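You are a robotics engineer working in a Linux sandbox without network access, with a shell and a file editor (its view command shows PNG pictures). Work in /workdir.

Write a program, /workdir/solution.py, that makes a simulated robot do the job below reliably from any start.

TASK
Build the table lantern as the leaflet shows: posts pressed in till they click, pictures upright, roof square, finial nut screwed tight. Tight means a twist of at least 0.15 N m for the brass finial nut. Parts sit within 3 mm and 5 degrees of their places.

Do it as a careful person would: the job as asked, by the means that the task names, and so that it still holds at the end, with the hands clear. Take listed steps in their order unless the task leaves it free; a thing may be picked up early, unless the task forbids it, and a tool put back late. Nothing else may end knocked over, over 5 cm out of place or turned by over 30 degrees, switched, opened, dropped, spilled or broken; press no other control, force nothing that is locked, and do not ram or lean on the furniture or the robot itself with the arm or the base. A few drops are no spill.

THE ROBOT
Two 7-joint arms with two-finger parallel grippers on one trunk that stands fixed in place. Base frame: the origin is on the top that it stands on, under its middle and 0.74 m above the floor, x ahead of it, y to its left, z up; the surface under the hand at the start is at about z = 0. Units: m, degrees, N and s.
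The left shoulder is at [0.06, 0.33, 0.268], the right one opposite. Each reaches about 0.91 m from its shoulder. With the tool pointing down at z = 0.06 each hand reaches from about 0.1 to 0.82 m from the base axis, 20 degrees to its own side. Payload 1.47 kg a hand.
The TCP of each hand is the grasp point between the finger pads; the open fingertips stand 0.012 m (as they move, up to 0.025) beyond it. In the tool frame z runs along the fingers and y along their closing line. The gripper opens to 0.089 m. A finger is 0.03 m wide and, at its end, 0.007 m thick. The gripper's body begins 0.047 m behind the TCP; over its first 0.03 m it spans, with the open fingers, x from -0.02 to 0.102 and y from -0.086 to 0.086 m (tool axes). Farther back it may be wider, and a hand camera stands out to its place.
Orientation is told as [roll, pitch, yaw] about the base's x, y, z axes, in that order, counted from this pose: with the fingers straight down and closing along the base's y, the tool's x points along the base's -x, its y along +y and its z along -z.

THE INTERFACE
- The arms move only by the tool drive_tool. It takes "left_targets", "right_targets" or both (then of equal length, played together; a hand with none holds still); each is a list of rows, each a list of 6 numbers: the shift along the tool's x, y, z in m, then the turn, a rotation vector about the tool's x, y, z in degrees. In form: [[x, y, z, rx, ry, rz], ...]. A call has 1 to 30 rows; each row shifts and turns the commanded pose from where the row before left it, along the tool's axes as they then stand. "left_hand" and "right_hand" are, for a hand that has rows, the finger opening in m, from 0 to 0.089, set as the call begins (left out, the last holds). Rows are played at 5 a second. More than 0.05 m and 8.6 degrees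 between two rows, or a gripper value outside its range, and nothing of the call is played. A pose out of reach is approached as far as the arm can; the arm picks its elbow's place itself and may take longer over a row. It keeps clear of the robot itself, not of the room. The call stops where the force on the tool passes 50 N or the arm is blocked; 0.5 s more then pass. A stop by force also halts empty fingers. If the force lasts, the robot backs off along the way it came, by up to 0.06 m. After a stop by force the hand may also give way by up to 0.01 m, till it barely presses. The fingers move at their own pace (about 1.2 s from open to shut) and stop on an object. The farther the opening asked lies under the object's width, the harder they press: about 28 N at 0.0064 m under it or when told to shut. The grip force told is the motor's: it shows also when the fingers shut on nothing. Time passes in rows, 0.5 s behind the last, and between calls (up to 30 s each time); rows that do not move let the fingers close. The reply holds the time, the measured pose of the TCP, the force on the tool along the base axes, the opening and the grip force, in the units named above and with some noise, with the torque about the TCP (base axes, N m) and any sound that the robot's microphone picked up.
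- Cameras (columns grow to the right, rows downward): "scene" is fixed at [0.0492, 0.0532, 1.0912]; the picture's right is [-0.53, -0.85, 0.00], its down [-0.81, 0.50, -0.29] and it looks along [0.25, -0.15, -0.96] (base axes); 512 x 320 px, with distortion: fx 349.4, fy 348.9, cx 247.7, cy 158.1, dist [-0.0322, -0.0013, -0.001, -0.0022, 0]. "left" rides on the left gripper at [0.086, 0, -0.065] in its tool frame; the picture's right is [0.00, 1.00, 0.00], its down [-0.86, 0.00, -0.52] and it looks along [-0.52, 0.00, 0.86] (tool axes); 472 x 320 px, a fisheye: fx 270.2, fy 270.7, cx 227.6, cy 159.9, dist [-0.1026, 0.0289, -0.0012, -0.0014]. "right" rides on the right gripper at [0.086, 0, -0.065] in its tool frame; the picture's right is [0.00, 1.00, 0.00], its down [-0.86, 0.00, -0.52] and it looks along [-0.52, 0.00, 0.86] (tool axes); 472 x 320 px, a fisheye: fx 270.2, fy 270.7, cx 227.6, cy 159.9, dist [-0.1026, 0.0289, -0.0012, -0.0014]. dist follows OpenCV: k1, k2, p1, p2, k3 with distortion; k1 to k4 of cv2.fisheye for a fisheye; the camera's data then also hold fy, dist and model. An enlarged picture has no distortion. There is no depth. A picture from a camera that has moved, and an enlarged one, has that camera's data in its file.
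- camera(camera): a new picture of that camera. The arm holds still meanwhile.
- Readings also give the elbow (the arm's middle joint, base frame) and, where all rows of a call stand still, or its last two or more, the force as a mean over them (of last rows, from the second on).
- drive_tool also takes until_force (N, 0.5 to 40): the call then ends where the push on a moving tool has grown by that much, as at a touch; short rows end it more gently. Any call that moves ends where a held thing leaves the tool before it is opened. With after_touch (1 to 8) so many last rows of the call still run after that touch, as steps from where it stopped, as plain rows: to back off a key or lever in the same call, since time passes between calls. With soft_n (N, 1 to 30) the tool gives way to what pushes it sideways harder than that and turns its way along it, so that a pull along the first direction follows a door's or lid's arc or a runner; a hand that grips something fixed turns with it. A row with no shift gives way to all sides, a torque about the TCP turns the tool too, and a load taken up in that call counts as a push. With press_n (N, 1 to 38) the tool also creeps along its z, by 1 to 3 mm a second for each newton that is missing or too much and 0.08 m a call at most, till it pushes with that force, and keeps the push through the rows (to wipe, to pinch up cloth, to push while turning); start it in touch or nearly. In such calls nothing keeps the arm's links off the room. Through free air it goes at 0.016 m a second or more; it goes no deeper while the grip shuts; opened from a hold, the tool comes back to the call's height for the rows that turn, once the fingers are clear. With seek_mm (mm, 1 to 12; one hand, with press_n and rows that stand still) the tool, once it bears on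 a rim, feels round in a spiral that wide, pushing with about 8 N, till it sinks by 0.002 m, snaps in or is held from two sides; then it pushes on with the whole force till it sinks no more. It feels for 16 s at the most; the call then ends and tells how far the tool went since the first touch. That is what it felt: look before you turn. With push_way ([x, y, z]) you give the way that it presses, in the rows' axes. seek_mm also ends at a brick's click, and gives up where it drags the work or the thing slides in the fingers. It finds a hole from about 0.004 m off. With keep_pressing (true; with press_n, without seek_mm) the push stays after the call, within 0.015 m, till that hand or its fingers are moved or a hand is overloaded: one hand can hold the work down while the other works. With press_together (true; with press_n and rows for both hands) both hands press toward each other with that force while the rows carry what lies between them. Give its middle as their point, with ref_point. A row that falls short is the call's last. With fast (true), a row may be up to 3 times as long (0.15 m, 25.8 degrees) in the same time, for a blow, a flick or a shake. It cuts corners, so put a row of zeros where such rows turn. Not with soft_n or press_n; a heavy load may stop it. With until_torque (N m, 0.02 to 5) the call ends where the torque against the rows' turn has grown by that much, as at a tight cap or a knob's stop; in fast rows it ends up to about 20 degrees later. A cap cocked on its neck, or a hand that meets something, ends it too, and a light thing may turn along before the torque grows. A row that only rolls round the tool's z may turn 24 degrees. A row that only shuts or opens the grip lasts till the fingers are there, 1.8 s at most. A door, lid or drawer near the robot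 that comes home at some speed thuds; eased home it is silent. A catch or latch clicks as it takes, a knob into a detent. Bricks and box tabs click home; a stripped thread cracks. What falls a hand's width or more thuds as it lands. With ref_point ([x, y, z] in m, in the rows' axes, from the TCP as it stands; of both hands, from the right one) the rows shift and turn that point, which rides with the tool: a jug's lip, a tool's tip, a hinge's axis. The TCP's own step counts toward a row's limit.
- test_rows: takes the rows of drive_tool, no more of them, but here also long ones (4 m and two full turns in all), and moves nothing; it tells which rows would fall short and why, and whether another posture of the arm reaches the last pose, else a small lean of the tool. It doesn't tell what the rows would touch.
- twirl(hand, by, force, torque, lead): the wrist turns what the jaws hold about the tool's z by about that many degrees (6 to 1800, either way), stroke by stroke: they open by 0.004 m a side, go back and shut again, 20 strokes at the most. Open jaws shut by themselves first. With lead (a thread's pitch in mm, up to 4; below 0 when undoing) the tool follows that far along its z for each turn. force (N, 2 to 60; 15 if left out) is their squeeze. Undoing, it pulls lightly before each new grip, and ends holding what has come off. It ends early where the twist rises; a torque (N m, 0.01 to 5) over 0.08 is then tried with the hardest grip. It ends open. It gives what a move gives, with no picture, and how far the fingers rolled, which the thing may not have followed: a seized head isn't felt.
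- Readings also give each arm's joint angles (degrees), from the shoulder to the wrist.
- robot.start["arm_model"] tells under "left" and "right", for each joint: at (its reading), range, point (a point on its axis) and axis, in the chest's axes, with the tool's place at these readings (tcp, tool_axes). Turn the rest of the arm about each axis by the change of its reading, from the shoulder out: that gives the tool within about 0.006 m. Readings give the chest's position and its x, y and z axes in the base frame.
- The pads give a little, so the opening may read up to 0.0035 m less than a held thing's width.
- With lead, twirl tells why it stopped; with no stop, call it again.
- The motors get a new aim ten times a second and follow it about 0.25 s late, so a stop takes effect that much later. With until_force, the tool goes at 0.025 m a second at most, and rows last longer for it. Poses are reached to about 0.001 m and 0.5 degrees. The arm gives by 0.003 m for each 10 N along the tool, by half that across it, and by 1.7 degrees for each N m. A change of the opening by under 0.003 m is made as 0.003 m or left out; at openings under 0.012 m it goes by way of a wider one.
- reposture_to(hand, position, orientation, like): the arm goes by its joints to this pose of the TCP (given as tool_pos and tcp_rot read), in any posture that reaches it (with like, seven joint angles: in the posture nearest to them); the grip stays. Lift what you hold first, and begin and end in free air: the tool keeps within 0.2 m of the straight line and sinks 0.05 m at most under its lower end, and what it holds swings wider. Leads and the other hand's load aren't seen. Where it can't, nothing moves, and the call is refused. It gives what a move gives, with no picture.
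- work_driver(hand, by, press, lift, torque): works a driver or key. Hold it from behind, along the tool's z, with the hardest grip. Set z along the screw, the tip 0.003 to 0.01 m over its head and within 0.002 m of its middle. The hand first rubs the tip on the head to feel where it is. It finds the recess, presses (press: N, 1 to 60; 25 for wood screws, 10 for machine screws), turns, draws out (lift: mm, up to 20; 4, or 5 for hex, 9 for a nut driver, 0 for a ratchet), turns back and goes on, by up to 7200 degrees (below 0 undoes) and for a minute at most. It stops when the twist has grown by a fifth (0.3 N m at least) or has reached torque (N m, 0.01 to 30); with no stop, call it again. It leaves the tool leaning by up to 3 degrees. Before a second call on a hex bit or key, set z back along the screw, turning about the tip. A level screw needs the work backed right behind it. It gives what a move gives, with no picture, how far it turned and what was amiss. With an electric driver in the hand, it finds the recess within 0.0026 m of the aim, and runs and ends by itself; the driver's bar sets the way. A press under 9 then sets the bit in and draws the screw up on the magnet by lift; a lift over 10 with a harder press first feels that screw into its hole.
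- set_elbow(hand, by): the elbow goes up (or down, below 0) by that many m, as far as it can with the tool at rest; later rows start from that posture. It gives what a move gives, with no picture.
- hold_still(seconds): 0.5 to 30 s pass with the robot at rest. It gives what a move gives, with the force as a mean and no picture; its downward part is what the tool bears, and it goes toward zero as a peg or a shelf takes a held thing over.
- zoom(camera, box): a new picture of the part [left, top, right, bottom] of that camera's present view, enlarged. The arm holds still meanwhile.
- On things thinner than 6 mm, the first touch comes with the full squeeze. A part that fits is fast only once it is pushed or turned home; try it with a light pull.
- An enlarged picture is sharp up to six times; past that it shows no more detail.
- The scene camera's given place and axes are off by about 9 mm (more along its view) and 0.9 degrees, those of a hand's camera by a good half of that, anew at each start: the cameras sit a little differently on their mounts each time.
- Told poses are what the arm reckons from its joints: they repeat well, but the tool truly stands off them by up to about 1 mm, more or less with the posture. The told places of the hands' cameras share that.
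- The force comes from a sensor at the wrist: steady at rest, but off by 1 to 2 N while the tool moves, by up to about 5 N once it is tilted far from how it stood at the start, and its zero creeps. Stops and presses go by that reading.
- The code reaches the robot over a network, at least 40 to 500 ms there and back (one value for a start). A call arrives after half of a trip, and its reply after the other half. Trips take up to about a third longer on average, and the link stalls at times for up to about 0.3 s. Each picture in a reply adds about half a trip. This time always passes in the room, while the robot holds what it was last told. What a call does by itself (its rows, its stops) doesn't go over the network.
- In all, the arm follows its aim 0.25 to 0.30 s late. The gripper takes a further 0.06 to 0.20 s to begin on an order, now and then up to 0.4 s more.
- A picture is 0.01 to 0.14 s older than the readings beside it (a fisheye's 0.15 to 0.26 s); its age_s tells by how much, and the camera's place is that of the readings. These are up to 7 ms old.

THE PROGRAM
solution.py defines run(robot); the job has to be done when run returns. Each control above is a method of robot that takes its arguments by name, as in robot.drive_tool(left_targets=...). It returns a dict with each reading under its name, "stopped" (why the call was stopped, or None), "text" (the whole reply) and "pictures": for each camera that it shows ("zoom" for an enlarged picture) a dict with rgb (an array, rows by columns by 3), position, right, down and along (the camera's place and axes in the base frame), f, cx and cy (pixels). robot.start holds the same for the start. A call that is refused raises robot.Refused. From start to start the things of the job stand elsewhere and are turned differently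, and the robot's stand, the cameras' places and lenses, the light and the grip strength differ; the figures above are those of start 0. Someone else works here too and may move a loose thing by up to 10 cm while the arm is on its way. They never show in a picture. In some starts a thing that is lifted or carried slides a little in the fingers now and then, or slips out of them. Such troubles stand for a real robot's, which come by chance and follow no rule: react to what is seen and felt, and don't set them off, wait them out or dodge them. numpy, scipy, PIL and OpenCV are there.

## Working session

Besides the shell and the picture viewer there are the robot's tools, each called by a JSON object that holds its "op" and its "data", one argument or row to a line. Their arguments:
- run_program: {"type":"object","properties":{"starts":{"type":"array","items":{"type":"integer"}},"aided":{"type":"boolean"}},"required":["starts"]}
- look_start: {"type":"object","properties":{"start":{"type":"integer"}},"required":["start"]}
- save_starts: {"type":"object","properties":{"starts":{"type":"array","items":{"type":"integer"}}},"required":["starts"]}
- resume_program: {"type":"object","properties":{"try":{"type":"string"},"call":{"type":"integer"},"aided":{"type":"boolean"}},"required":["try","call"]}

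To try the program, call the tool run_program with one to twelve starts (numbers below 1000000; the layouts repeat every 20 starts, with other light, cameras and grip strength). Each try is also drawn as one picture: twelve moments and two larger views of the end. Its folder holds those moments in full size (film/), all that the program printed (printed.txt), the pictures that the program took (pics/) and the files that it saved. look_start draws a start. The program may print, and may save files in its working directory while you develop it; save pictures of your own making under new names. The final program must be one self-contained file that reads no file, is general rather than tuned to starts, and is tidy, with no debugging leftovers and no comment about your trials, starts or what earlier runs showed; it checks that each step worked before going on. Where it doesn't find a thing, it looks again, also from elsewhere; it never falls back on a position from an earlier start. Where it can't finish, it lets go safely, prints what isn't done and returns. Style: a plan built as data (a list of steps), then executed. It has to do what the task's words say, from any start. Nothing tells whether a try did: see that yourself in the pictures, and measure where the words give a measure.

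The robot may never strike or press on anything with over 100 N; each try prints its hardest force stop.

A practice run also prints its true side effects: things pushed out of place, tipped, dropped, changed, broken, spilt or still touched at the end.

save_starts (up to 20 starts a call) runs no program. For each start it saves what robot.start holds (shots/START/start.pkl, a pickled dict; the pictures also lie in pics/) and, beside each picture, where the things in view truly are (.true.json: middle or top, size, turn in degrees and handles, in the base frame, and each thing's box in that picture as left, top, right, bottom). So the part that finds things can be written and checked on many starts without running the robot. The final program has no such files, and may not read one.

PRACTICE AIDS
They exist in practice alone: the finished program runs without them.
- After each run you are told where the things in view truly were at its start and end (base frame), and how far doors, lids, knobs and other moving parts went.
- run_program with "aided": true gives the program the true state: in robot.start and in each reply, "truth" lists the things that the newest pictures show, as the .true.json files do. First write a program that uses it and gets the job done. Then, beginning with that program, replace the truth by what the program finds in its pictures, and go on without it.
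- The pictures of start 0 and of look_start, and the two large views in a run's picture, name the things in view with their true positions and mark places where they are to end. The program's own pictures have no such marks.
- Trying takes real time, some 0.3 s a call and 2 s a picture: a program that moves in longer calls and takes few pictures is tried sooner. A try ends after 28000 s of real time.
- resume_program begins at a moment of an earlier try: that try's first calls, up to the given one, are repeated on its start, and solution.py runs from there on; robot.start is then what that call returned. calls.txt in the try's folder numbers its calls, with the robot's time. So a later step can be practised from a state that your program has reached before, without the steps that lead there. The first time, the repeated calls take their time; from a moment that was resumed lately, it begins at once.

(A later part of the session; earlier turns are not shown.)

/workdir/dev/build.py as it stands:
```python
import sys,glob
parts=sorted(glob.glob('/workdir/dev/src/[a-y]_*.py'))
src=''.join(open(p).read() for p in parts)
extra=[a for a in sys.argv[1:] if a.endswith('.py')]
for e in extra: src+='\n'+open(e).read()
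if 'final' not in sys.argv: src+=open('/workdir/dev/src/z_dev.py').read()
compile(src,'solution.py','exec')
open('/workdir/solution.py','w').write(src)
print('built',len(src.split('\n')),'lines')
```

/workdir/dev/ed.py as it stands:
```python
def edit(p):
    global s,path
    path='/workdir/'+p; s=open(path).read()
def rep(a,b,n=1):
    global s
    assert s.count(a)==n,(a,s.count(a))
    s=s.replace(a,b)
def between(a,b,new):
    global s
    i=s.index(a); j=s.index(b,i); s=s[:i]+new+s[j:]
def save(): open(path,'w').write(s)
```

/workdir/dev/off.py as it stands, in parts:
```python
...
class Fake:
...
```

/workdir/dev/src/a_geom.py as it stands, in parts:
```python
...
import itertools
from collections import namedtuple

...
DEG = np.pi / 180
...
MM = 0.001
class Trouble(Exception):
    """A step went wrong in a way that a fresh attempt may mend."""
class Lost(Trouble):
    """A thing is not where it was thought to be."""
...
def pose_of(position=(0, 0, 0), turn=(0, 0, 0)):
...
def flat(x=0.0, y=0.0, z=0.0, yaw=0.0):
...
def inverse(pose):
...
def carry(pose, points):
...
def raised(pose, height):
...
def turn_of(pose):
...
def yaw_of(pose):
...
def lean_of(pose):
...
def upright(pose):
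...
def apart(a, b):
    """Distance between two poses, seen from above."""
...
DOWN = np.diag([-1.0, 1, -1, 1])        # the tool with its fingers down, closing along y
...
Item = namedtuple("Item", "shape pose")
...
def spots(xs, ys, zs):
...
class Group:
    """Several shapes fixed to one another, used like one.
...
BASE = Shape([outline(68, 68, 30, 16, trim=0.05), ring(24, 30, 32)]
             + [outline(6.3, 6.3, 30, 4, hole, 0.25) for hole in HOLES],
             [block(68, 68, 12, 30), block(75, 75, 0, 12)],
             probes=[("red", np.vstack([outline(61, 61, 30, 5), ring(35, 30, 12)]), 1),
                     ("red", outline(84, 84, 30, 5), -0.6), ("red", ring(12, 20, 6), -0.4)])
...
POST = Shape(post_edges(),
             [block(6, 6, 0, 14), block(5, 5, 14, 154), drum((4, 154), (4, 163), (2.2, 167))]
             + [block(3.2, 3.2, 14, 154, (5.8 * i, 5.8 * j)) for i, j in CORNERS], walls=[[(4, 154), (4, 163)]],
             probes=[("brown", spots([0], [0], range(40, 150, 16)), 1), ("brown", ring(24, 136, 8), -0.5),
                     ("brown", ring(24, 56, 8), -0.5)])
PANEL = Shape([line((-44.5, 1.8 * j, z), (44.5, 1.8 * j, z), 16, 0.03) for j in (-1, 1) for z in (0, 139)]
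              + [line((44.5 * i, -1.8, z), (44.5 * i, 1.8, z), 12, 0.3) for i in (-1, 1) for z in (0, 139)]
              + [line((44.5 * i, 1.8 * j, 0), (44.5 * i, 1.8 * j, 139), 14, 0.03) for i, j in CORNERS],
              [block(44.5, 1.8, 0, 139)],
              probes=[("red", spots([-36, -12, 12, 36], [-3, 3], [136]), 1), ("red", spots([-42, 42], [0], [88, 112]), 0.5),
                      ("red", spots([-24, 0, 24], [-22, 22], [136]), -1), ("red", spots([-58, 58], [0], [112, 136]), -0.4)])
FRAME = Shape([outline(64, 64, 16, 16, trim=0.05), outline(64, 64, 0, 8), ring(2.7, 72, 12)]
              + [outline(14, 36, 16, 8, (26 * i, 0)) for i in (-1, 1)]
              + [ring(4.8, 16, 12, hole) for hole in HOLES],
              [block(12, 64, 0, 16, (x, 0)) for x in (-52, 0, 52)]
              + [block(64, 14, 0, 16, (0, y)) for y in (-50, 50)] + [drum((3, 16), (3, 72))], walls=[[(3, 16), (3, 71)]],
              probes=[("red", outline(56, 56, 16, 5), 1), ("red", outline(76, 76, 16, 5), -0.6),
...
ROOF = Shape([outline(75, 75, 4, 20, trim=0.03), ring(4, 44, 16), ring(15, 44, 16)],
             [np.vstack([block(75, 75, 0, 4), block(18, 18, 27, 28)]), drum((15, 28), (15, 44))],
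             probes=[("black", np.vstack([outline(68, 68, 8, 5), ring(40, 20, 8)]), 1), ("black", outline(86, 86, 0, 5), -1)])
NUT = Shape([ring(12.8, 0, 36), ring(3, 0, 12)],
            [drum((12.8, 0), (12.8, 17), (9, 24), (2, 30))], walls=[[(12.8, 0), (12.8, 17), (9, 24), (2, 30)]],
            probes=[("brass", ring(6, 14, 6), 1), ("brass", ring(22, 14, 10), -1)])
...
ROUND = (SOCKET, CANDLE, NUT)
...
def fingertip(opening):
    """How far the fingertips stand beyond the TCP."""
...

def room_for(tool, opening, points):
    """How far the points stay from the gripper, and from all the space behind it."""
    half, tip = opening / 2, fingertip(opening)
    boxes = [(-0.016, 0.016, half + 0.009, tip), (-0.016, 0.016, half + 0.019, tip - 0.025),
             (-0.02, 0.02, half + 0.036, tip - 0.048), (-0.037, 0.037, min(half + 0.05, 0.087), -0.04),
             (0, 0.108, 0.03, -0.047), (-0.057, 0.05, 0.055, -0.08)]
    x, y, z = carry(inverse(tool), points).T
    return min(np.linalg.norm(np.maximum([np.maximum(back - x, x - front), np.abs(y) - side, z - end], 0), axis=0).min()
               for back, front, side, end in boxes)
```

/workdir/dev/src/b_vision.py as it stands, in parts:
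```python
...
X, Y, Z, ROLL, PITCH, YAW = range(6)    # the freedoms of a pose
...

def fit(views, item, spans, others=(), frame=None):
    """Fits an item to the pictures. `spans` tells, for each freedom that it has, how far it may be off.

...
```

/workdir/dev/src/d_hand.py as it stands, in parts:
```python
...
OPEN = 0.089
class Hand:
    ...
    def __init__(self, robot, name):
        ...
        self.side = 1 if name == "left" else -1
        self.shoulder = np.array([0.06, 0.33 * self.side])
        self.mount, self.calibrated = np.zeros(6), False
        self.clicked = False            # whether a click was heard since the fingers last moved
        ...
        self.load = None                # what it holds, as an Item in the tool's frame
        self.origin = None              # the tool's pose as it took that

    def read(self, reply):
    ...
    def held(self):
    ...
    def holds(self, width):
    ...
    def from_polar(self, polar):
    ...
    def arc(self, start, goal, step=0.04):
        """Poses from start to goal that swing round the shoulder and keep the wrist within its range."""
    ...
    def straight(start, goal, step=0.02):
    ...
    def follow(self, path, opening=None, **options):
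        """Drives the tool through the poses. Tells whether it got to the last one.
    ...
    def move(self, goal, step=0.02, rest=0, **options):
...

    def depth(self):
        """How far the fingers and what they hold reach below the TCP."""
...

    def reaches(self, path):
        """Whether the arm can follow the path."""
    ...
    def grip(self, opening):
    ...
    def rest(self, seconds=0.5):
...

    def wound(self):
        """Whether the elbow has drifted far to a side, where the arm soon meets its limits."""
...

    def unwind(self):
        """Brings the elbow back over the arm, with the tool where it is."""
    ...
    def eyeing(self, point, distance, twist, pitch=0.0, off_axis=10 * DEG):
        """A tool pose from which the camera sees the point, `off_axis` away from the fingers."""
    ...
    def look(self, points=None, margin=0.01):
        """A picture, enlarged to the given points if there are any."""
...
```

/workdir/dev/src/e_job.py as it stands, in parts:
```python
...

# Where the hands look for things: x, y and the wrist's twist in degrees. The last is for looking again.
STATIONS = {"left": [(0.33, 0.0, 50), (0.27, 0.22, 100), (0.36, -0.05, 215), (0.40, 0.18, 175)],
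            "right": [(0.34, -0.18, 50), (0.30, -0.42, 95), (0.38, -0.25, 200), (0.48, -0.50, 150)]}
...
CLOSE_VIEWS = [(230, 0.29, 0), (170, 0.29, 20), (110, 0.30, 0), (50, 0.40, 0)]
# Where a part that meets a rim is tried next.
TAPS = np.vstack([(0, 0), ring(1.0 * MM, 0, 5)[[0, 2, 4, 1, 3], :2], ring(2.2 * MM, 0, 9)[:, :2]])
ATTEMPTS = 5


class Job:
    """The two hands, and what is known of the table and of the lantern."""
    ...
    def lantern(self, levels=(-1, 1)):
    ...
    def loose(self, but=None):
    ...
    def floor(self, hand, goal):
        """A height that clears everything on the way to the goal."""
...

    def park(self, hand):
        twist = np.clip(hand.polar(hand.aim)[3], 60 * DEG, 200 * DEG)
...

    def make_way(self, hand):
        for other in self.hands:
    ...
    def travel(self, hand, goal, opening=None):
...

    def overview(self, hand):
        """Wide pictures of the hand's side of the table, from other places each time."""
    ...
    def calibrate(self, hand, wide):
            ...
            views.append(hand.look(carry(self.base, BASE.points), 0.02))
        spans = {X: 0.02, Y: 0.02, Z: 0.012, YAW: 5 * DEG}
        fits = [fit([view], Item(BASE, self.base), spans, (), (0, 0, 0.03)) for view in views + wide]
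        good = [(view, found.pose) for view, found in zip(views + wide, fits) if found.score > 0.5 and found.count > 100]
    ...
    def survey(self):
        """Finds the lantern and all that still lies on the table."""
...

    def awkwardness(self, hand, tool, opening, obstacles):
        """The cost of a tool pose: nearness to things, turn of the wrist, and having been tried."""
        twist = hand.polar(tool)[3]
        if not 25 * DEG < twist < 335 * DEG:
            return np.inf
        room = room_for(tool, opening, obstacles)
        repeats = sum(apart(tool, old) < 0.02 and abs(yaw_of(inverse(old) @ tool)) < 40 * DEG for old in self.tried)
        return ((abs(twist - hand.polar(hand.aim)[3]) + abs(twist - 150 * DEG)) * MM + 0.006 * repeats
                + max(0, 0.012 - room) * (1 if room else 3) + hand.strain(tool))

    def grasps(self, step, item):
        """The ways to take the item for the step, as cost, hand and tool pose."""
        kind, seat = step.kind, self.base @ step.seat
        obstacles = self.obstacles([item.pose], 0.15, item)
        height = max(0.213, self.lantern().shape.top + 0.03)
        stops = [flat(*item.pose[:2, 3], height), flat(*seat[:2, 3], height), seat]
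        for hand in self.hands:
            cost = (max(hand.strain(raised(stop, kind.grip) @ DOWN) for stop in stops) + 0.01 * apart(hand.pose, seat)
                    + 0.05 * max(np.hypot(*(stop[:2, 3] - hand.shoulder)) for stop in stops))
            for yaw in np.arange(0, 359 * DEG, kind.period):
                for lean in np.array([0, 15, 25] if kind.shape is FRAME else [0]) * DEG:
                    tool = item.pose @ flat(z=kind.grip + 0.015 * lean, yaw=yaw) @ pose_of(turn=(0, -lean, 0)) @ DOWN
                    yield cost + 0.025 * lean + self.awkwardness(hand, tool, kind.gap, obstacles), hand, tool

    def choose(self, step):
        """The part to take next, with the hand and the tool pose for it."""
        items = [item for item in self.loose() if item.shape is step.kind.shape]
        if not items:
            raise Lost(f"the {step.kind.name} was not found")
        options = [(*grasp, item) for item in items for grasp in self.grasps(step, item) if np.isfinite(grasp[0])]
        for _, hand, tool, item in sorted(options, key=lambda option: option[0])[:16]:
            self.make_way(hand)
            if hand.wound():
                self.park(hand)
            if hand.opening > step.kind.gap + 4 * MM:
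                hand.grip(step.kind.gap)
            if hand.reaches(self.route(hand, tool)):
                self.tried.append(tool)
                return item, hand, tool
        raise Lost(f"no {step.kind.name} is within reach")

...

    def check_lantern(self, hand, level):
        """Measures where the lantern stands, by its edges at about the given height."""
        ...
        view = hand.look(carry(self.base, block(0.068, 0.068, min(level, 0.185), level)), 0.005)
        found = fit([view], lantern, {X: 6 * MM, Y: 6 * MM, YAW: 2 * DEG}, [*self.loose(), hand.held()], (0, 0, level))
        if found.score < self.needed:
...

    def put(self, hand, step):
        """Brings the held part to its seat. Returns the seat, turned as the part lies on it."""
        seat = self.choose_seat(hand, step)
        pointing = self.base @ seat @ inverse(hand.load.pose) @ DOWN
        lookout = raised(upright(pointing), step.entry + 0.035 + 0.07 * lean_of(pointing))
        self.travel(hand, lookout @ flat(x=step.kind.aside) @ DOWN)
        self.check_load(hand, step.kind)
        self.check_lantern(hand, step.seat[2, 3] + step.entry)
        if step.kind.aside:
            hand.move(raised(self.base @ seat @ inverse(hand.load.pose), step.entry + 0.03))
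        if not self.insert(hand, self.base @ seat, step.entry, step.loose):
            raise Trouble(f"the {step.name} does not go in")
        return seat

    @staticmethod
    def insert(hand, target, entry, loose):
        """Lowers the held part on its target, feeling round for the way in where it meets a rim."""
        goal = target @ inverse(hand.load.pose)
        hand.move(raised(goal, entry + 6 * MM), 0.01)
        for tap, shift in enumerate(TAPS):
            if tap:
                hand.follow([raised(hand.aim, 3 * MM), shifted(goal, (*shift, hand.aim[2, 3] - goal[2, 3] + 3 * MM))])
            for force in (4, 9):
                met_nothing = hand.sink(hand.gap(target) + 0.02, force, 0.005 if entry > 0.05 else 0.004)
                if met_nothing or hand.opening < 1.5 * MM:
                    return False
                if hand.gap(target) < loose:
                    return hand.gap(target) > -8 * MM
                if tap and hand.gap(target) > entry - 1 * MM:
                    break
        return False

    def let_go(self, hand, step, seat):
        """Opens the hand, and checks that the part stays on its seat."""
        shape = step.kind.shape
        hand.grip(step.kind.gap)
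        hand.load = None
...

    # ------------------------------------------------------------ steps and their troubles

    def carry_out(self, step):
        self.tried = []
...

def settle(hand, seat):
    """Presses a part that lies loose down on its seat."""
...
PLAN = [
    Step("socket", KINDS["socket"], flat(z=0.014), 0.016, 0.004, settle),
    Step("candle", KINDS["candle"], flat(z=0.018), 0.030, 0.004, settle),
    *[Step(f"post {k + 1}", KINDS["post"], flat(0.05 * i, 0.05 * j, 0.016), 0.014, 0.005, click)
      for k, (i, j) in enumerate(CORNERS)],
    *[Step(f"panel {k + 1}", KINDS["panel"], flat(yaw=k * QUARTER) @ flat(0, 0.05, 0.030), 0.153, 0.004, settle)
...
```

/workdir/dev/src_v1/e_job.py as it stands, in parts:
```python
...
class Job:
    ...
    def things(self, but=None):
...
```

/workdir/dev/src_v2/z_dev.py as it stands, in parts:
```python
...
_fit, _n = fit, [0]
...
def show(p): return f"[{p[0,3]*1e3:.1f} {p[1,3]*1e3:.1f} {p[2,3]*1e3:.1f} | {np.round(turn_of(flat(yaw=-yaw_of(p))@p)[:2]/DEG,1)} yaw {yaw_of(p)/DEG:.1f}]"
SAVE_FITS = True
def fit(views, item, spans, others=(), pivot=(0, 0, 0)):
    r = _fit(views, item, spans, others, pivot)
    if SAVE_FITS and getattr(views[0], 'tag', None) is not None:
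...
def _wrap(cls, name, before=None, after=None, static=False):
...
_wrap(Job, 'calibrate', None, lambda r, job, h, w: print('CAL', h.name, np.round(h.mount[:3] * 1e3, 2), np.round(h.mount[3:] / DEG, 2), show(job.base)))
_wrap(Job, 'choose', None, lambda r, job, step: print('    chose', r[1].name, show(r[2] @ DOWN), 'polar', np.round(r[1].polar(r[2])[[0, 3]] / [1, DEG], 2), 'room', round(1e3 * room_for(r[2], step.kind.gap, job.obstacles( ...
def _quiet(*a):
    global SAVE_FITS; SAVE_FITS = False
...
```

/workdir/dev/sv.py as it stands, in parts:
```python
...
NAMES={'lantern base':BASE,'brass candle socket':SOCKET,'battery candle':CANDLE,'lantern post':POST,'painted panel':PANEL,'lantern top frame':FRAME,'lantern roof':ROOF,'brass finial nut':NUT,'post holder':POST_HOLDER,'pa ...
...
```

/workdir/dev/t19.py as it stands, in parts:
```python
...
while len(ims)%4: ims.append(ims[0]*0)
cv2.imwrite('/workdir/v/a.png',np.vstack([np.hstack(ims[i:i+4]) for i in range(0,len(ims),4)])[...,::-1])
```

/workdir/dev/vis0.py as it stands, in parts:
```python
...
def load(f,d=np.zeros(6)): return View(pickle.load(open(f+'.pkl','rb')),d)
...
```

```bash
cd /workdir; cat > /tmp/e1.py <<'EOF'
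exec(open('/workdir/dev/ed.py').read())
edit('dev/src/a_geom.py')
between('def room_for(', '@@@@' if 0 else '               for back, front, side, end in boxes)', '''def gripper_boxes(opening):
    """Boxes round the gripper and all the space behind it: from x, to x, half width, and z of the front."""
    half, tip = opening / 2, fingertip(opening)
    return [(-0.016, 0.016, half + 0.009, tip), (-0.016, 0.016, half + 0.019, tip - 0.025),
            (-0.02, 0.02, half + 0.036, tip - 0.048), (-0.037, 0.037, min(half + 0.05, 0.087), -0.04),
            (0, 0.108, 0.03, -0.047), (-0.057, 0.05, 0.055, -0.08)]


def gripper_corners(opening):
    return np.vstack([spots([back, front], [-side, side], [end]) for back, front, side, end in gripper_boxes(opening)])


def room_for(tool, opening, points):
    """How far the points stay from the gripper."""
    x, y, z = carry(inverse(tool), points).T
    return min(np.linalg.norm(np.maximum([np.maximum(back - x, x - front), np.abs(y) - side, z - end], 0), axis=0).min()
''')
rep('               for back, front, side, end in boxes)','               for back, front, side, end in gripper_boxes(opening))')
save()

edit('dev/src/d_hand.py')
rep('''        self.shoulder = np.array([0.06, 0.33 * self.side])
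''','''        self.shoulder = np.array([0.06, 0.33 * self.side])
''')
rep("self.origin = None              # the tool's pose as it took that","self.origin = None              # where that lay")
between('    def depth(self):','    def reaches(','''    def hang(self, tool):
        """How far the gripper and what it holds reach below the TCP, at a tool pose."""
        points = [gripper_corners(0.012), gripper_corners(self.opening)]
        points += [carry(self.load.pose, self.load.shape.points)] if self.load else []
        return -(np.vstack(points) @ tool[2, :3]).min()

    def strain(self, tool):
        """How far a tool pose lies outside the arm's easy reach."""
        wrist = tool[:3, 3] - 0.247 * tool[:3, 2]
        span = np.hypot(np.hypot(*(wrist[:2] - self.shoulder)) - 0.076, wrist[2] - 0.268)
        return max(0, span - 0.61, 0.14 - span, 0.21 - np.hypot(*(wrist[:2] - self.shoulder * [1, -1])))

    def route(self, goal, floor):
        """Poses that lead to the goal: up, across with everything above the height `floor`, and down."""
        if apart(self.aim, goal) < 3 * MM and np.linalg.norm(turn_of(inverse(self.aim) @ goal)) < 2 * DEG:
            return self.straight(self.aim, goal, 0.03)
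        height = floor + max(self.hang(pose) for pose in [self.aim, *self.arc(self.aim, goal)])
        up, over = (raised(pose, max(0, height - pose[2, 3])) for pose in (self.aim, goal))
        rise = self.straight(self.aim, up, 0.03) if up[2, 3] > self.aim[2, 3] + 2 * MM else []
        return rise + self.arc(up, over) + self.straight(over, goal, 0.03)

''')
between('    def wound(self):','    def unwind(','''    def drift(self):
        """How far the elbow has drifted to a side, where the arm soon meets its limits."""
        return max(abs(self.joints[2]), 0.8 * abs(self.joints[0] + self.side * self.polar(self.pose)[1]))

''')
save()

edit('dev/src/e_job.py')
rep('''# Where a part that meets''','''# How far the tool may lean toward its camera's side, in degrees, on a part that stands and on one that lies.
LEANS, LEANS_LYING = (0, 15, -15, 25), (45, -60, -70)
# Where a part that meets''')
rep('ATTEMPTS = 5\n','''ATTEMPTS = 7


def lies(pose):
    return lean_of(pose) > 55 * DEG


def grasp_on(kind, yaw, lean):
    """The tool's pose on a part; the fingertips reach no lower on it for leaning."""
    height = kind.grip + 0.015 * abs(np.sin(lean)) - fingertip(kind.width) * (1 - np.cos(lean))
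    return flat(z=height, yaw=yaw) @ pose_of(turn=(0, -lean, 0)) @ DOWN
''')
between('    def park(self, hand):','    def make_way(','''    def free(self, hand):
        """Gets an arm going that is stuck: a step toward its easy reach, and the elbow back over the arm."""
        polar = hand.polar(hand.aim)
        polar[:3] += np.clip(0.33 - polar[0], -0.04, 0.04), 0, 0.04
        high = hand.aim[2, 3] - hand.hang(hand.aim) > self.obstacles([hand.aim], 0.25)[:, 2].max() + 0.05
        if high:
            hand.unwind()
        hand.move(hand.from_polar(polar), until_force=6)

    def park(self, hand):
        twist = np.clip(hand.polar(hand.aim)[3], 60 * DEG, 200 * DEG)
        goal = hand.from_polar([0.33, hand.side * 50 * DEG, 0.38, twist, 0, 0, 0])
        for _ in range(3):
            if apart(hand.pose, goal) > 0.03 and not hand.follow(self.route(hand, goal)):
                if hand.pose[2, 3] - hand.hang(hand.pose) > self.floor(hand, goal) - 0.02:
                    hand.follow(hand.arc(hand.aim, goal))
                if apart(hand.pose, goal) > 0.03:
                    self.free(hand)
        if apart(hand.pose, goal) < 0.03 and hand.drift() > 35 * DEG:
            hand.unwind()

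''')
between('    def overview(self, hand):','        spans = {X: 0.02, Y: 0.02, Z: 0.012','''    def eye(self, hand, point, distance, twist, pitch=0):
        """Takes the camera to where it sees the point, with an easier twist of the wrist if need be."""
        self.make_way(hand)
        for ease in (0, 0.25, 0.5, 1):
            goal = hand.eyeing(point, distance, (twist + ease * (120 - twist)) * DEG, pitch * DEG)
            if hand.reaches(self.route(hand, goal)):
                break
        hand.follow(self.route(hand, goal) + [goal] * 2, OPEN)

    def overview(self, hand):
        """Wide pictures of the hand's side of the table, from other places each time."""
        views = []
        aside = 0.04 * min(self.surveys, 1) * np.array([np.cos(2 * self.surveys), np.sin(2 * self.surveys), 0])
        for x, y, twist in STATIONS[hand.name][:4 if self.surveys else 3]:
            self.eye(hand, [x, y, 0] + aside, 0.5, twist, 20)
            views.append(hand.look())
        return views

    def calibrate(self, hand, wide):
        """Finds how the hand's camera sits, from views of the base from several sides."""
        views, top = [], self.base @ flat(z=BASE.top)
        for twist, distance, pitch in CLOSE_VIEWS:
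            self.eye(hand, top[:3, 3], distance, twist, pitch)
            views.append(hand.look(carry(self.base, BASE.points), 0.02))
''')
rep("spans, (), (0, 0, 0.03)) for view","spans, (), top) for view")
between('    def awkwardness(','    def check_lantern(','''    def awkwardness(self, hand, tool, opening, obstacles):
        """The cost of a tool pose: nearness to things, turn of the wrist, and having been tried."""
        twist = hand.polar(tool)[3]
        if not 25 * DEG < twist < 335 * DEG:
            return np.inf
        room = room_for(tool, opening, obstacles)
        repeats = sum(apart(tool, old) < 0.02 and abs(yaw_of(inverse(old) @ tool)) < 40 * DEG for old in self.tried)
        return ((abs(twist - hand.polar(hand.aim)[3]) + abs(twist - 150 * DEG)) * MM + 0.006 * repeats
                + max(0, 0.012 - room) * (1 if room else 3) + hand.strain(tool))

    def grasps(self, step, item):
        """The ways to take the item for the step."""
        kind, seat = step.kind, self.base @ step.seat
        obstacles = self.obstacles([item.pose], 0.3 if lies(item.pose) else 0.15, item)
        height = max(0.213, self.lantern().shape.top + 0.03)
        leans = np.array(LEANS_LYING if lies(item.pose) else LEANS) * DEG
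        for lean, yaw in itertools.product(leans, np.arange(0, 359 * DEG, kind.period)):
            tool = item.pose @ grasp_on(kind, yaw, lean)
            rise = max(0, 1.5 * MM - carry(tool, gripper_corners(kind.width))[:, 2].min())
            if rise > 0.012 or lean_of(tool @ DOWN) > 65 * DEG:
                continue
            tool = raised(tool, rise)
            for hand in self.hands:
                stops = [raised(tool, height), flat(*seat[:2, 3], height + kind.grip) @ DOWN, raised(seat, kind.grip) @ DOWN]
                cost = (self.awkwardness(hand, tool, kind.gap, obstacles) + max(map(hand.strain, stops))
                        + 0.05 * max(np.hypot(*(stop[:2, 3] - hand.shoulder)) for stop in stops)
                        + 0.01 * apart(hand.pose, seat) + 0.025 * abs(lean) + 0.01 * (lean != 0 and kind.shape is NUT))
                if np.isfinite(cost):
                    yield Grasp(cost + rise, item, hand, lean, tool)

    @staticmethod
    def approach(kind, tool, extra=0.0):
        """The tool pose drawn back till the fingers are clear of the part."""
        return tool @ flat(z=kind.grip - kind.shape.top - 0.035 - extra)

    def choose(self, step):
        """The best way to take a part for the step that the arm can reach."""
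        items = [item for item in self.loose() if item.shape is step.kind.shape]
        if not items:
            raise Lost(f"the {step.kind.name} was not found")
        tests = Counter()
        for grasp in sorted((grasp for item in items for grasp in self.grasps(step, item)), key=lambda grasp: grasp.cost):
            hand, above = grasp.hand, self.approach(step.kind, grasp.tool, 0.04)
            tests[hand, grasp.lean] += 1
            if tests[hand, grasp.lean] > 3:
                continue
            self.make_way(hand)
            if hand.drift() > 55 * DEG:
                self.park(hand)
            if hand.opening > step.kind.gap + 4 * MM:
                hand.grip(step.kind.gap)
            if hand.reaches(self.route(hand, above) + hand.straight(above, grasp.tool, 0.04)):
                self.tried.append(grasp.tool)
                return grasp
        raise Lost(f"no {step.kind.name} is within reach")

    def measure(self, hand, kind, item, above):
        """Fits a part from close above. A panel shows only its edge from there, so it is also seen from aside."""
        spans, views = {X: 0.012, Y: 0.012}, []
        if kind.shape not in ROUND or lies(item.pose):
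            spans[YAW] = 6 * DEG
        if kind.shape is PANEL:
            spans[ROLL] = 3 * DEG
            sides = [above @ pose_of((0, y, 0)) for y in (-0.045, 0.045)]
            self.travel(hand, min(sides, key=lambda side: abs(hand.polar(side)[0] - 0.35)), kind.gap)
            views.append(hand.look(carry(item.pose, kind.shape.points), 0.015))
            hand.move(above, rest=2)
        else:
            self.travel(hand, above, kind.gap)
        views.append(hand.look(carry(item.pose, kind.shape.points), 0.015))
        frame = upright(item.pose @ flat(z=min(kind.shape.top, kind.grip + 0.02)))
        found = fit(views, item, spans, [self.lantern(), *self.loose(item)], frame)
        if found.score < self.needed:
            raise Lost(f"the {kind.name} is not where it was")
        return found.pose

    def take(self, step):
        kind = step.kind
        _, item, hand, _, tool = self.choose(step)
        grasp = inverse(item.pose) @ tool
        place = self.measure(hand, kind, item, self.approach(kind, tool, 0.04))
        hand.move(self.approach(kind, place @ grasp))
        if not hand.move(place @ grasp, until_force=6):
            raise Lost(f"the fingers met something on the way to the {kind.name}")
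        hand.grip(0)
        if not hand.holds(kind.width):
            hand.grip(kind.gap)
            raise Lost(f"the fingers did not close on the {kind.name}")
        x, _, z = carry(inverse(hand.pose) @ place, grasp[:3, 3])
        hand.load, hand.origin = Item(kind.shape, pose_of((x, 0, z)) @ inverse(grasp)), place
        self.lots = {name: [other for other in lot if other is not item] for name, lot in self.lots.items()}
        hand.move(raised(hand.aim, 0.03), 0.008)
        return hand

    # ------------------------------------------------------------ putting it in

    def lookout(self, hand, step, seat):
        """An upright tool pose near the seat, from which the camera sees both the load and the lantern."""
        tool = self.base @ seat @ inverse(hand.load.pose)
        lookout = raised(upright(tool @ DOWN), step.entry + 0.035) @ flat(x=step.kind.aside) @ DOWN
        if lean_of(tool @ DOWN) > 5 * DEG:
            return raised(lookout, max(0, self.floor(hand, lookout) + hand.hang(lookout) - lookout[2, 3]))
        return lookout

    def choose_seat(self, hand, step):
        """Of the part's equal turns on its seat, the one that suits the hand best."""
        obstacles = self.obstacles([self.base @ step.seat], 0.3 if lies(hand.load.pose @ DOWN) else 0.15)

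        def tool_at(seat):
            return self.base @ seat @ inverse(hand.load.pose)

        def cost(seat):
            cramp = 0.11 + step.kind.shape.radius - hand.polar(self.lookout(hand, step, seat))[0]
            return self.awkwardness(hand, raised(tool_at(seat), -0.016), step.kind.gap, obstacles) + 0.3 * max(0, cramp)

        def reached(seat):
            lookout = self.lookout(hand, step, seat)
            return hand.reaches(self.route(hand, lookout) + hand.arc(lookout, tool_at(seat)))

        seats = sorted((step.seat @ flat(yaw=yaw) for yaw in np.arange(0, 359 * DEG, step.kind.period)), key=cost)
        self.make_way(hand)
        seat = next((seat for seat in seats[:12] if cost(seat) < cost(seats[0]) + 0.02 and reached(seat)), seats[0])
        self.tried.append(tool_at(seat))
        return seat

    def check_load(self, hand, kind):
        """Measures how the part sits in the fingers, with more play if it is not about where it was taken."""
        if not hand.holds(kind.width):
            raise Trouble(f"the {kind.name} slipped out of the fingers")
        view = hand.look(carry(hand.held().pose, kind.shape.points), 0.012)
        slender = kind.shape in (POST, PANEL)
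        view.in_front = [] if slender else view.in_front
        grasp = inverse(hand.load.pose)
        yaw = yaw_of(grasp @ DOWN)
        body = Item(Group([Item(kind.shape, flat(yaw=-yaw))]), hand.held().pose @ flat(z=-0.008, yaw=yaw))
        spans = {X: 0.4 * MM if slender or kind.shape is NUT else 2 * MM, Y: 1.5 * MM, Z: 0.015}
        spans.update({PITCH: 2 * DEG} if slender else {YAW: 3 * DEG} if kind.shape in (FRAME, ROOF) else {})
        for more in ({}, {X: 5 * MM, PITCH: 8 * DEG}):
            found = fit([view], body, {**spans, **more}, (), body.pose @ flat(z=kind.grip))
            if found.score > 0.55:
                seen = inverse(hand.pose) @ found.pose @ flat(yaw=-yaw)
                seen[1, 3] = (seen[1, 3] + hand.load.pose[1, 3]) / 2
                if slender and lean_of(grasp @ seen) < 2 * DEG:
                    seen[:3, :3] = hand.load.pose[:3, :3]
                hand.load = Item(kind.shape, seen)
                return

''')
rep("[*self.loose(), hand.held()], (0, 0, level))","[*self.loose(), hand.held()], raised(self.base, level))")
between('    def put(self, hand, step):','        if not self.insert(hand, self.base @ seat','''    def put(self, hand, step):
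        """Brings the held part to its seat. Returns the seat, turned as the part lies on it."""
        seat = self.choose_seat(hand, step)
        self.travel(hand, self.lookout(hand, step, seat))
        self.check_load(hand, step.kind)
        self.check_lantern(hand, step.seat[2, 3] + step.entry)
        over = raised(self.base @ seat @ inverse(hand.load.pose), step.entry + 0.03)
        if lean_of(over @ DOWN) > 5 * DEG:
            self.travel(hand, over)
        elif step.kind.aside:
            hand.move(over)
''')
between('    def let_go(self','    # ------------------------------------------------------------ steps and their','''    @staticmethod
    def release(hand, kind):
        """Opens the hand and lifts it off the part, which it returns."""
        item = hand.held()
        hand.grip(kind.gap)
        hand.load = None
        hand.move(raised(hand.aim, kind.shape.top - kind.grip + 0.08), 0.025, rest=2)
        return item

    def stays(self, hand, item):
        """Whether a part that was let go shows on its seat, from where the hand is or else from aside."""
        shape, pose = item
        spans = {X: 4 * MM, Y: 4 * MM, **({} if shape in ROUND else {YAW: 5 * DEG})}
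        for twist in (None, 70, 160):
            if twist:
                self.eye(hand, carry(pose, (0, 0, shape.top)), 0.25, twist)
            view = hand.look(carry(pose, shape.points), 0.01)
            if fit([view], item, spans, [self.lantern()], raised(pose, shape.top)).score > 0.42:
                return True
        return False

''')
between('    def carry_out(self, step):','def settle(','''    def attempt(self, step):
        """One go at a step. Tells whether it is done."""
        if not self.surveyed:
            self.survey()
        hand = next((hand for hand in self.hands if hand.load), None) or self.take(step)
        seat = self.put(hand, step)
        if step.fasten is screw and lean_of(hand.pose @ DOWN) > 3 * DEG:
            # Only an upright hand can turn the nut, so it is taken anew.
            self.lots[step.kind.name] = [self.release(hand, step.kind)]
            return False
        step.fasten(hand, self.base @ seat)
        item = self.release(hand, step.kind)
        if not self.stays(hand, Item(item.shape, self.base @ seat)):
            self.lose(step, item)
            raise Lost(f"the {step.name} does not show on its seat")
        self.built.append(Item(item.shape, seat))
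        return True

    def carry_out(self, step):
        self.tried, last = [], Trouble(f"the {step.name} could not be fastened")
        for attempt in range(ATTEMPTS):
            self.needed = 0.42 if attempt else 0.55
            try:
                if self.attempt(step):
                    return
            except Trouble as trouble:
                print(f"{step.name}: {trouble}")
                self.recover(step, trouble)
                last = trouble
        raise last

    def lose(self, step, item):
        """Notes that a part has to be looked for."""
        self.lots[step.name] = [Item(item.shape, flat(*item.pose[:2, 3]))]
        self.missing.add(step.name)
        self.surveyed = False

    def recover(self, step, trouble):
        self.surveyed &= not isinstance(trouble, Lost)
        for hand in self.hands:
            if hand.load:
                hand.rest(1.5)
            if hand.load and not hand.holds(step.kind.width):
                self.lose(step, hand.held())
                hand.load = None
            if not hand.load or hand.drift() > 55 * DEG:
                self.park(hand)

    def finish(self):
        """Puts back whatever is still held, and takes the hands away."""
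        for hand in self.hands:
            if hand.load:
                self.make_way(hand)
                hand.follow(self.route(hand, raised(hand.origin @ inverse(hand.load.pose), 0.05)))
                self.insert(hand, hand.origin, 0.035, 0.004)
                hand.grip(hand.opening + 0.02)
                hand.load = None
        for hand in self.hands:
            self.park(hand)


''')
rep('''# Where the hands look for things''','''Grasp = namedtuple("Grasp", "cost item hand lean tool")

# Where the hands look for things''')
save()
edit('dev/src/a_geom.py'); rep('from collections import namedtuple','from collections import Counter, namedtuple'); save()

edit('dev/src/z_dev.py')
rep("def fit(views, item, spans, others=(), pivot=(0, 0, 0)):\n    r = _fit(views, item, spans, others, pivot)","def fit(views, item, spans, others=(), frame=None):\n    r = _fit(views, item, spans, others, frame); pivot = (0, 0, 0) if frame is None else (inverse(item.pose) @ frame)[:3, 3]")
between("_wrap(Job, 'choose'","def _quiet","""_wrap(Job, 'choose', None, lambda r, job, step: print('    chose', r.hand.name, show(r.tool @ DOWN), 'lean', round(r.lean / DEG), 'polar', np.round(r.hand.polar(r.tool)[[0, 3]] / [1, DEG], 2), 'room', round(1e3 * room_for(r.tool, step.kind.gap, job.obstacles([r.tool], .15, r.item)), 1), 'cost', round(r.cost * 1e3, 1)))
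""")
save()
EOF
python3 /tmp/e1.py && python3 dev/build.py && cat dev/sv.py
```

```text
built 1408 lines
exec(open('/workdir/dev/off.py').read())
NAMES={'lantern base':BASE,'brass candle socket':SOCKET,'battery candle':CANDLE,'lantern post':POST,'painted panel':PANEL,'lantern top frame':FRAME,'lantern roof':ROOF,'brass finial nut':NUT,'post holder':POST_HOLDER,'panel holder':PANEL_HOLDER,'leaflet':LEAFLET}
def survey_data(s):
    d=[d for d in glob.glob(f'/workdir/runs/01[456]_start{s}')][0]; L=log(d.split('/')[-1]); S=pickle.load(open(d+'/survey.pkl','rb'))
    wide={'left':[],'right':[]}; near={'left':[],'right':[]}; h=None
    for n,(c,k,r) in enumerate(L):
        if c in('camera','zoom'):
            v,_=view_of(L,n,k['camera'],np.zeros(6)); v.hand=k['camera']; (wide if c=='camera' else near)[k['camera']].append(v)
    T=[Item(NAMES[t['name']],flat(*t['centre'][:2],t['foot_top_z'][0],(t['yaw']+90*(t['name']=='leaflet'))*DEG)) for t in S['T'] if t['name'] in NAMES]
    return wide,near,T
GOOD=[s for s in range(20) if s not in(8,17)]
```

```bash
cd /workdir; cat > /tmp/e2.py <<'EOF'
exec(open('/workdir/dev/ed.py').read())
edit('dev/src/e_job.py')
rep("self.obstacles([item.pose], 0.3 if lies(item.pose) else 0.15, item)","self.obstacles([item.pose], 0.3, item)")
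rep("self.obstacles([self.base @ step.seat], 0.3 if lies(hand.load.pose @ DOWN) else 0.15)","self.obstacles([self.base @ step.seat], 0.3)")
between("        height = max(0.213, self.lantern().shape.top + 0.03)\n        leans","                        + 0.05 * max(np.hypot",'''        height = max(0.213, self.lantern().shape.top + 0.03) + kind.grip
        leans = np.array(LEANS_LYING if lies(item.pose) else LEANS) * DEG
        for lean, yaw in itertools.product(leans, np.arange(0, 359 * DEG, kind.period)):
            tool = item.pose @ grasp_on(kind, yaw, lean)
            rise = max(0, 1.5 * MM - carry(tool, gripper_corners(kind.width))[:, 2].min())
            if rise > 0.012 or lean_of(tool @ DOWN) > 65 * DEG or lies(item.pose) and abs(tool[2, 1]) > 0.2:
                continue
            tool = raised(tool, rise)
            stops = [raised(tool, height - tool[2, 3]), flat(*seat[:2, 3], height) @ DOWN, raised(seat, kind.grip) @ DOWN]
            for hand in self.hands:
                cost = (self.awkwardness(hand, tool, kind.gap, obstacles) + max(map(hand.strain, stops))
''')
save()
EOF
python3 /tmp/e2.py && python3 dev/build.py && cat > dev/t20.py <<'EOF'
"""offline: which grasp would be chosen first in every layout"""
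exec(open('/workdir/dev/sv.py').read()); from lay import things; import time
for s in range(20):
    st=pickle.load(open(f'/workdir/shots/{s}/start.pkl','rb')); job=Job(Fake(st))
    T=[Item(NAMES[t['name']],flat(*t['centre'][:2],t['foot_top_z'][0],(t['yaw']+90*(t['name']=='leaflet'))*DEG)) for t in things(s) if t['name'] in NAMES]
    job.base=next(i.pose for i in T if i.shape is BASE); job.lots={'all':[i for i in T if i.shape is not BASE]}; job.missing=set()
    for h in job.hands: h.aim=h.pose=h.from_polar([.33,h.side*50*DEG,.38,150*DEG,0,0,0])
    out=[]; t0=time.time()
    for step in PLAN:
        G=sorted((g for i in job.loose() if i.shape is step.kind.shape for g in job.grasps(step,i)),key=lambda g:g.cost)
        if G:
            g=G[0]; out.append(f"{step.name[:3]}{g.hand.name[0]}{round(g.lean/DEG) or ''}:{g.cost*1e3:.0f}"); job.lots['all']=[i for i in job.lots['all'] if i is not g.item]
        job.built.append(Item(step.kind.shape,step.seat))
    print(s,' '.join(out),round(time.time()-t0))
EOF
OMP_NUM_THREADS=1 python3 dev/t20.py
```

```text
built 1408 lines
0 socr:32 canl:34 posr:33 posl:30 posl:31 posl:37 panr:27 panr:25 panr:23 panr:23 topr:28 roor:28 finl15:49 3
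1 socr15:32 canr:33 posr:29 posr:31 posr:34 posl:36 panr:25 panr:28 panr:31 panr:29 topr:25 roor:32 finr:25 2
2 socl15:37 canr:26 posl:35 posl:30 posl:27 posl:33 panr:29 panr:29 panr:25 panr:24 topr:25 roor:32 finl:31 3
3 socl:30 canl:27 posl:32 posl:30 posl:29 posl:29 panr:27 panr:30 panr:28 panr:23 topr:25 roor:34 finl:28 3
4 socl:32 canr:30 posl:29 posr:33 posr:34 posl:31 panr:21 panr:19 panr:23 panr:25 topr:20 roor:34 finr:30 3
5 socr:32 canl:31 posr:29 posr:30 posl:30 posl:28 panr:23 panr:25 panr:28 panr:29 topr15:27 roor:28 finl:31 2
6 socl:31 canl:28 posl:28 posl:33 posl:31 posl:26 panr:23 panr:28 panr:30 panr:31 topr:23 roor:31 finl:28 3
7 socl25:38 canl:31 posl:24 posl:28 posl:33 posl:29 panr:24 panr:21 panr:22 panr15:32 topr:22 roor:26 finr:30 3
8 socr:19 canr:22 posr:25 posr:28 posr:30 posr:32 panr:25 panr:24 panr:20 panr:21 topr15:30 roor:28 finr:19 2
9 socl:34 canr:25 posr:30 posl:32 posl:29 posl:35 panr:23 panr:24 panr:22 panr:24 topr:19 roor:33 finr:26 3
10 socr:26 canr15:37 posr:28 posr:31 posl:29 posr:31 panr:26 panr:28 panr:25 panr:24 topr:21 roor:29 finr:32 3
11 socl:32 canr:29 posr:34 posl:34 posl:29 posl:32 panr:29 panr:31 panr:28 panr:25 topr15:35 roor:37 finr:33 2
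12 socr:20 canr:31 posr:29 posr:29 posr:30 posr:33 panr:20 panr:20 panr:22 panr:24 topr:17 roor:27 finr:29 3
13 socl:27 canr:28 posr:29 posr:31 posl:27 posl:26 panr:22 panr:26 panr:27 panr:22 topr:22 roor:31 finr15:43 2
14 socr:32 canl:32 posr:32 posr:35 posl:34 posl:29 panr:31 panr:35 panr:35 panr:30 topr15:39 roor:33 finl:32 2
15 socr:26 canr:25 posr:30 posr:32 posl:31 posl:27 panr:21 panr:25 panr:28 panr:23 topr:21 roor:30 finl15:47 2
16 socr:30 canl:35 posl:31 posr:33 posr:41 posl:34 panr:23 panr:25 panr:27 panr:28 topr:22 roor:30 finr:32 2
17 socr:31 canr:26 posr:28 posr:29 posr:32 posr:33 panr:19 panr:22 panr:23 panr:24 topr15:21 roor:28 finr:23 3
18 socl:33 canr:23 posl:30 posr:33 posl:38 posl:33 panr:22 panr:24 panr:27 panr:27 topr:22 roor:31 finr:29 3
19 socr:23 canr:32 posr:33 posl:31 posl:35 posl:53 panr:29 panr:25 panr:23 panr:38 topr:24 roor:29 finr:30 3
```

```bash
cd /workdir; cat > /tmp/t.py <<'EOF'
exec(open('/workdir/dev/sv.py').read()); from lay import things; import time
for s,name in ((1,'socket'),(10,'candle'),(13,'finial nut'),(19,'post 4'),(16,'post 3'),(19,'panel 4'),(0,'finial nut')):
    st=pickle.load(open(f'/workdir/shots/{s}/start.pkl','rb')); job=Job(Fake(st))
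    T=[Item(NAMES[t['name']],flat(*t['centre'][:2],t['foot_top_z'][0],(t['yaw']+90*(t['name']=='leaflet'))*DEG)) for t in things(s) if t['name'] in NAMES]
    job.base=next(i.pose for i in T if i.shape is BASE); job.lots={'all':[i for i in T if i.shape is not BASE]}; job.missing=set()
    for h in job.hands: h.aim=h.pose=h.from_polar([.33,h.side*50*DEG,.38,150*DEG,0,0,0])
    for step in PLAN:
        G=sorted((g for i in job.loose() if i.shape is step.kind.shape for g in job.grasps(step,i)),key=lambda g:g.cost)
        if step.name==name:
            print(s,name,show(G[0].item.pose)); seen=set()
            for g in G:
                if (g.hand,g.lean) in seen or len(seen)>3: continue
                seen.add((g.hand,g.lean)); near=min(((room_for(g.tool,step.kind.gap,carry(i.pose,i.shape.skin)),next((k for k,v in NAMES.items() if v is i.shape),'lantern')) for i in [job.lantern(),*job.loose(g.item)]))
                print('  ',g.hand.name,round(g.lean/DEG),f'cost {g.cost*1e3:.0f} twist {g.hand.polar(g.tool)[3]/DEG:.0f} strain {g.hand.strain(g.tool)*1e3:.0f} room {near[0]*1e3:.1f}',near[1])
        if G: job.lots['all']=[i for i in job.lots['all'] if i is not G[0].item]
        job.built.append(Item(step.kind.shape,step.seat))
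EOF
OMP_NUM_THREADS=1 python3 /tmp/t.py
```

```text
1 socket [243.0 -222.0 0.0 | [0. 0.] yaw -66.00]
   right 15 cost 32 twist 127 strain 0 room 23.5 painted panel
   right 25 cost 36 twist 142 strain 0 room 16.5 lantern
   right 0 cost 36 twist 112 strain 2 room 3.7 painted panel
   left 15 cost 51 twist 321 strain 0 room 10.9 painted panel
10 candle [452.0 -122.0 0.0 | [0. 0.] yaw 9.00]
   right 15 cost 37 twist 259 strain 0 room 18.9 lantern post
   right 25 cost 41 twist 229 strain 0 room 14.5 lantern post
   right 0 cost 41 twist 289 strain 0 room 2.3 lantern post
   right -15 cost 42 twist 154 strain 0 room 4.0 lantern post
13 finial nut [217.0 69.0 0.0 | [0. 0.] yaw -38.00]
   right 15 cost 43 twist 152 strain 0 room 29.1 lantern
   right 25 cost 48 twist 152 strain 0 room 27.2 lantern
   left 15 cost 50 twist 321 strain 0 room 21.2 lantern
   left 25 cost 54 twist 306 strain 0 room 15.7 lantern
19 post 4 [425.0 226.0 8.0 | [0. 0.] yaw -92.00]
   left 0 cost 53 twist 194 strain 0 room 68.1 leaflet
   right 25 cost 55 twist 329 strain 0 room 86.6 leaflet
   right -15 cost 57 twist 149 strain 0 room 90.6 leaflet
   left 15 cost 60 twist 194 strain 0 room 49.8 leaflet
16 post 3 [355.0 191.0 8.0 | [0. 0.] yaw -65.00]
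   right 0 cost 41 twist 125 strain 0 room 12.9 lantern post
   right -15 cost 41 twist 125 strain 0 room 19.1 lantern post
   right 15 cost 46 twist 305 strain 0 room 19.1 lantern post
   right 25 cost 50 twist 305 strain 0 room 16.2 lantern post
19 panel 4 [200.0 -326.0 6.0 | [0. 0.] yaw -89.00]
   right 0 cost 38 twist 91 strain 11 room 89.8 lantern
   right 15 cost 41 twist 91 strain 8 room 78.8 lantern
   right 25 cost 41 twist 91 strain 4 room 69.3 lantern
   right -15 cost 42 twist 91 strain 8 room 108.8 lantern
0 finial nut [212.0 210.0 0.0 | [0. 0.] yaw -138.00]
   left 15 cost 49 twist 155 strain 0 room 90.3 lantern
   right -15 cost 49 twist 152 strain 0 room 133.3 lantern
   right 15 cost 51 twist 212 strain 0 room 176.1 lantern
   left -15 cost 52 twist 65 strain 0 room 172.2 lantern
```

```bash
cd /workdir; sed -i 's#/workdir/v/a.png#/workdir/v/b.png#' dev/t19.py; OMP_NUM_THREADS=1 nohup python3 -u dev/t19.py frame roof > /tmp/o2.txt 2>&1 &
```

```text
(no output)
```

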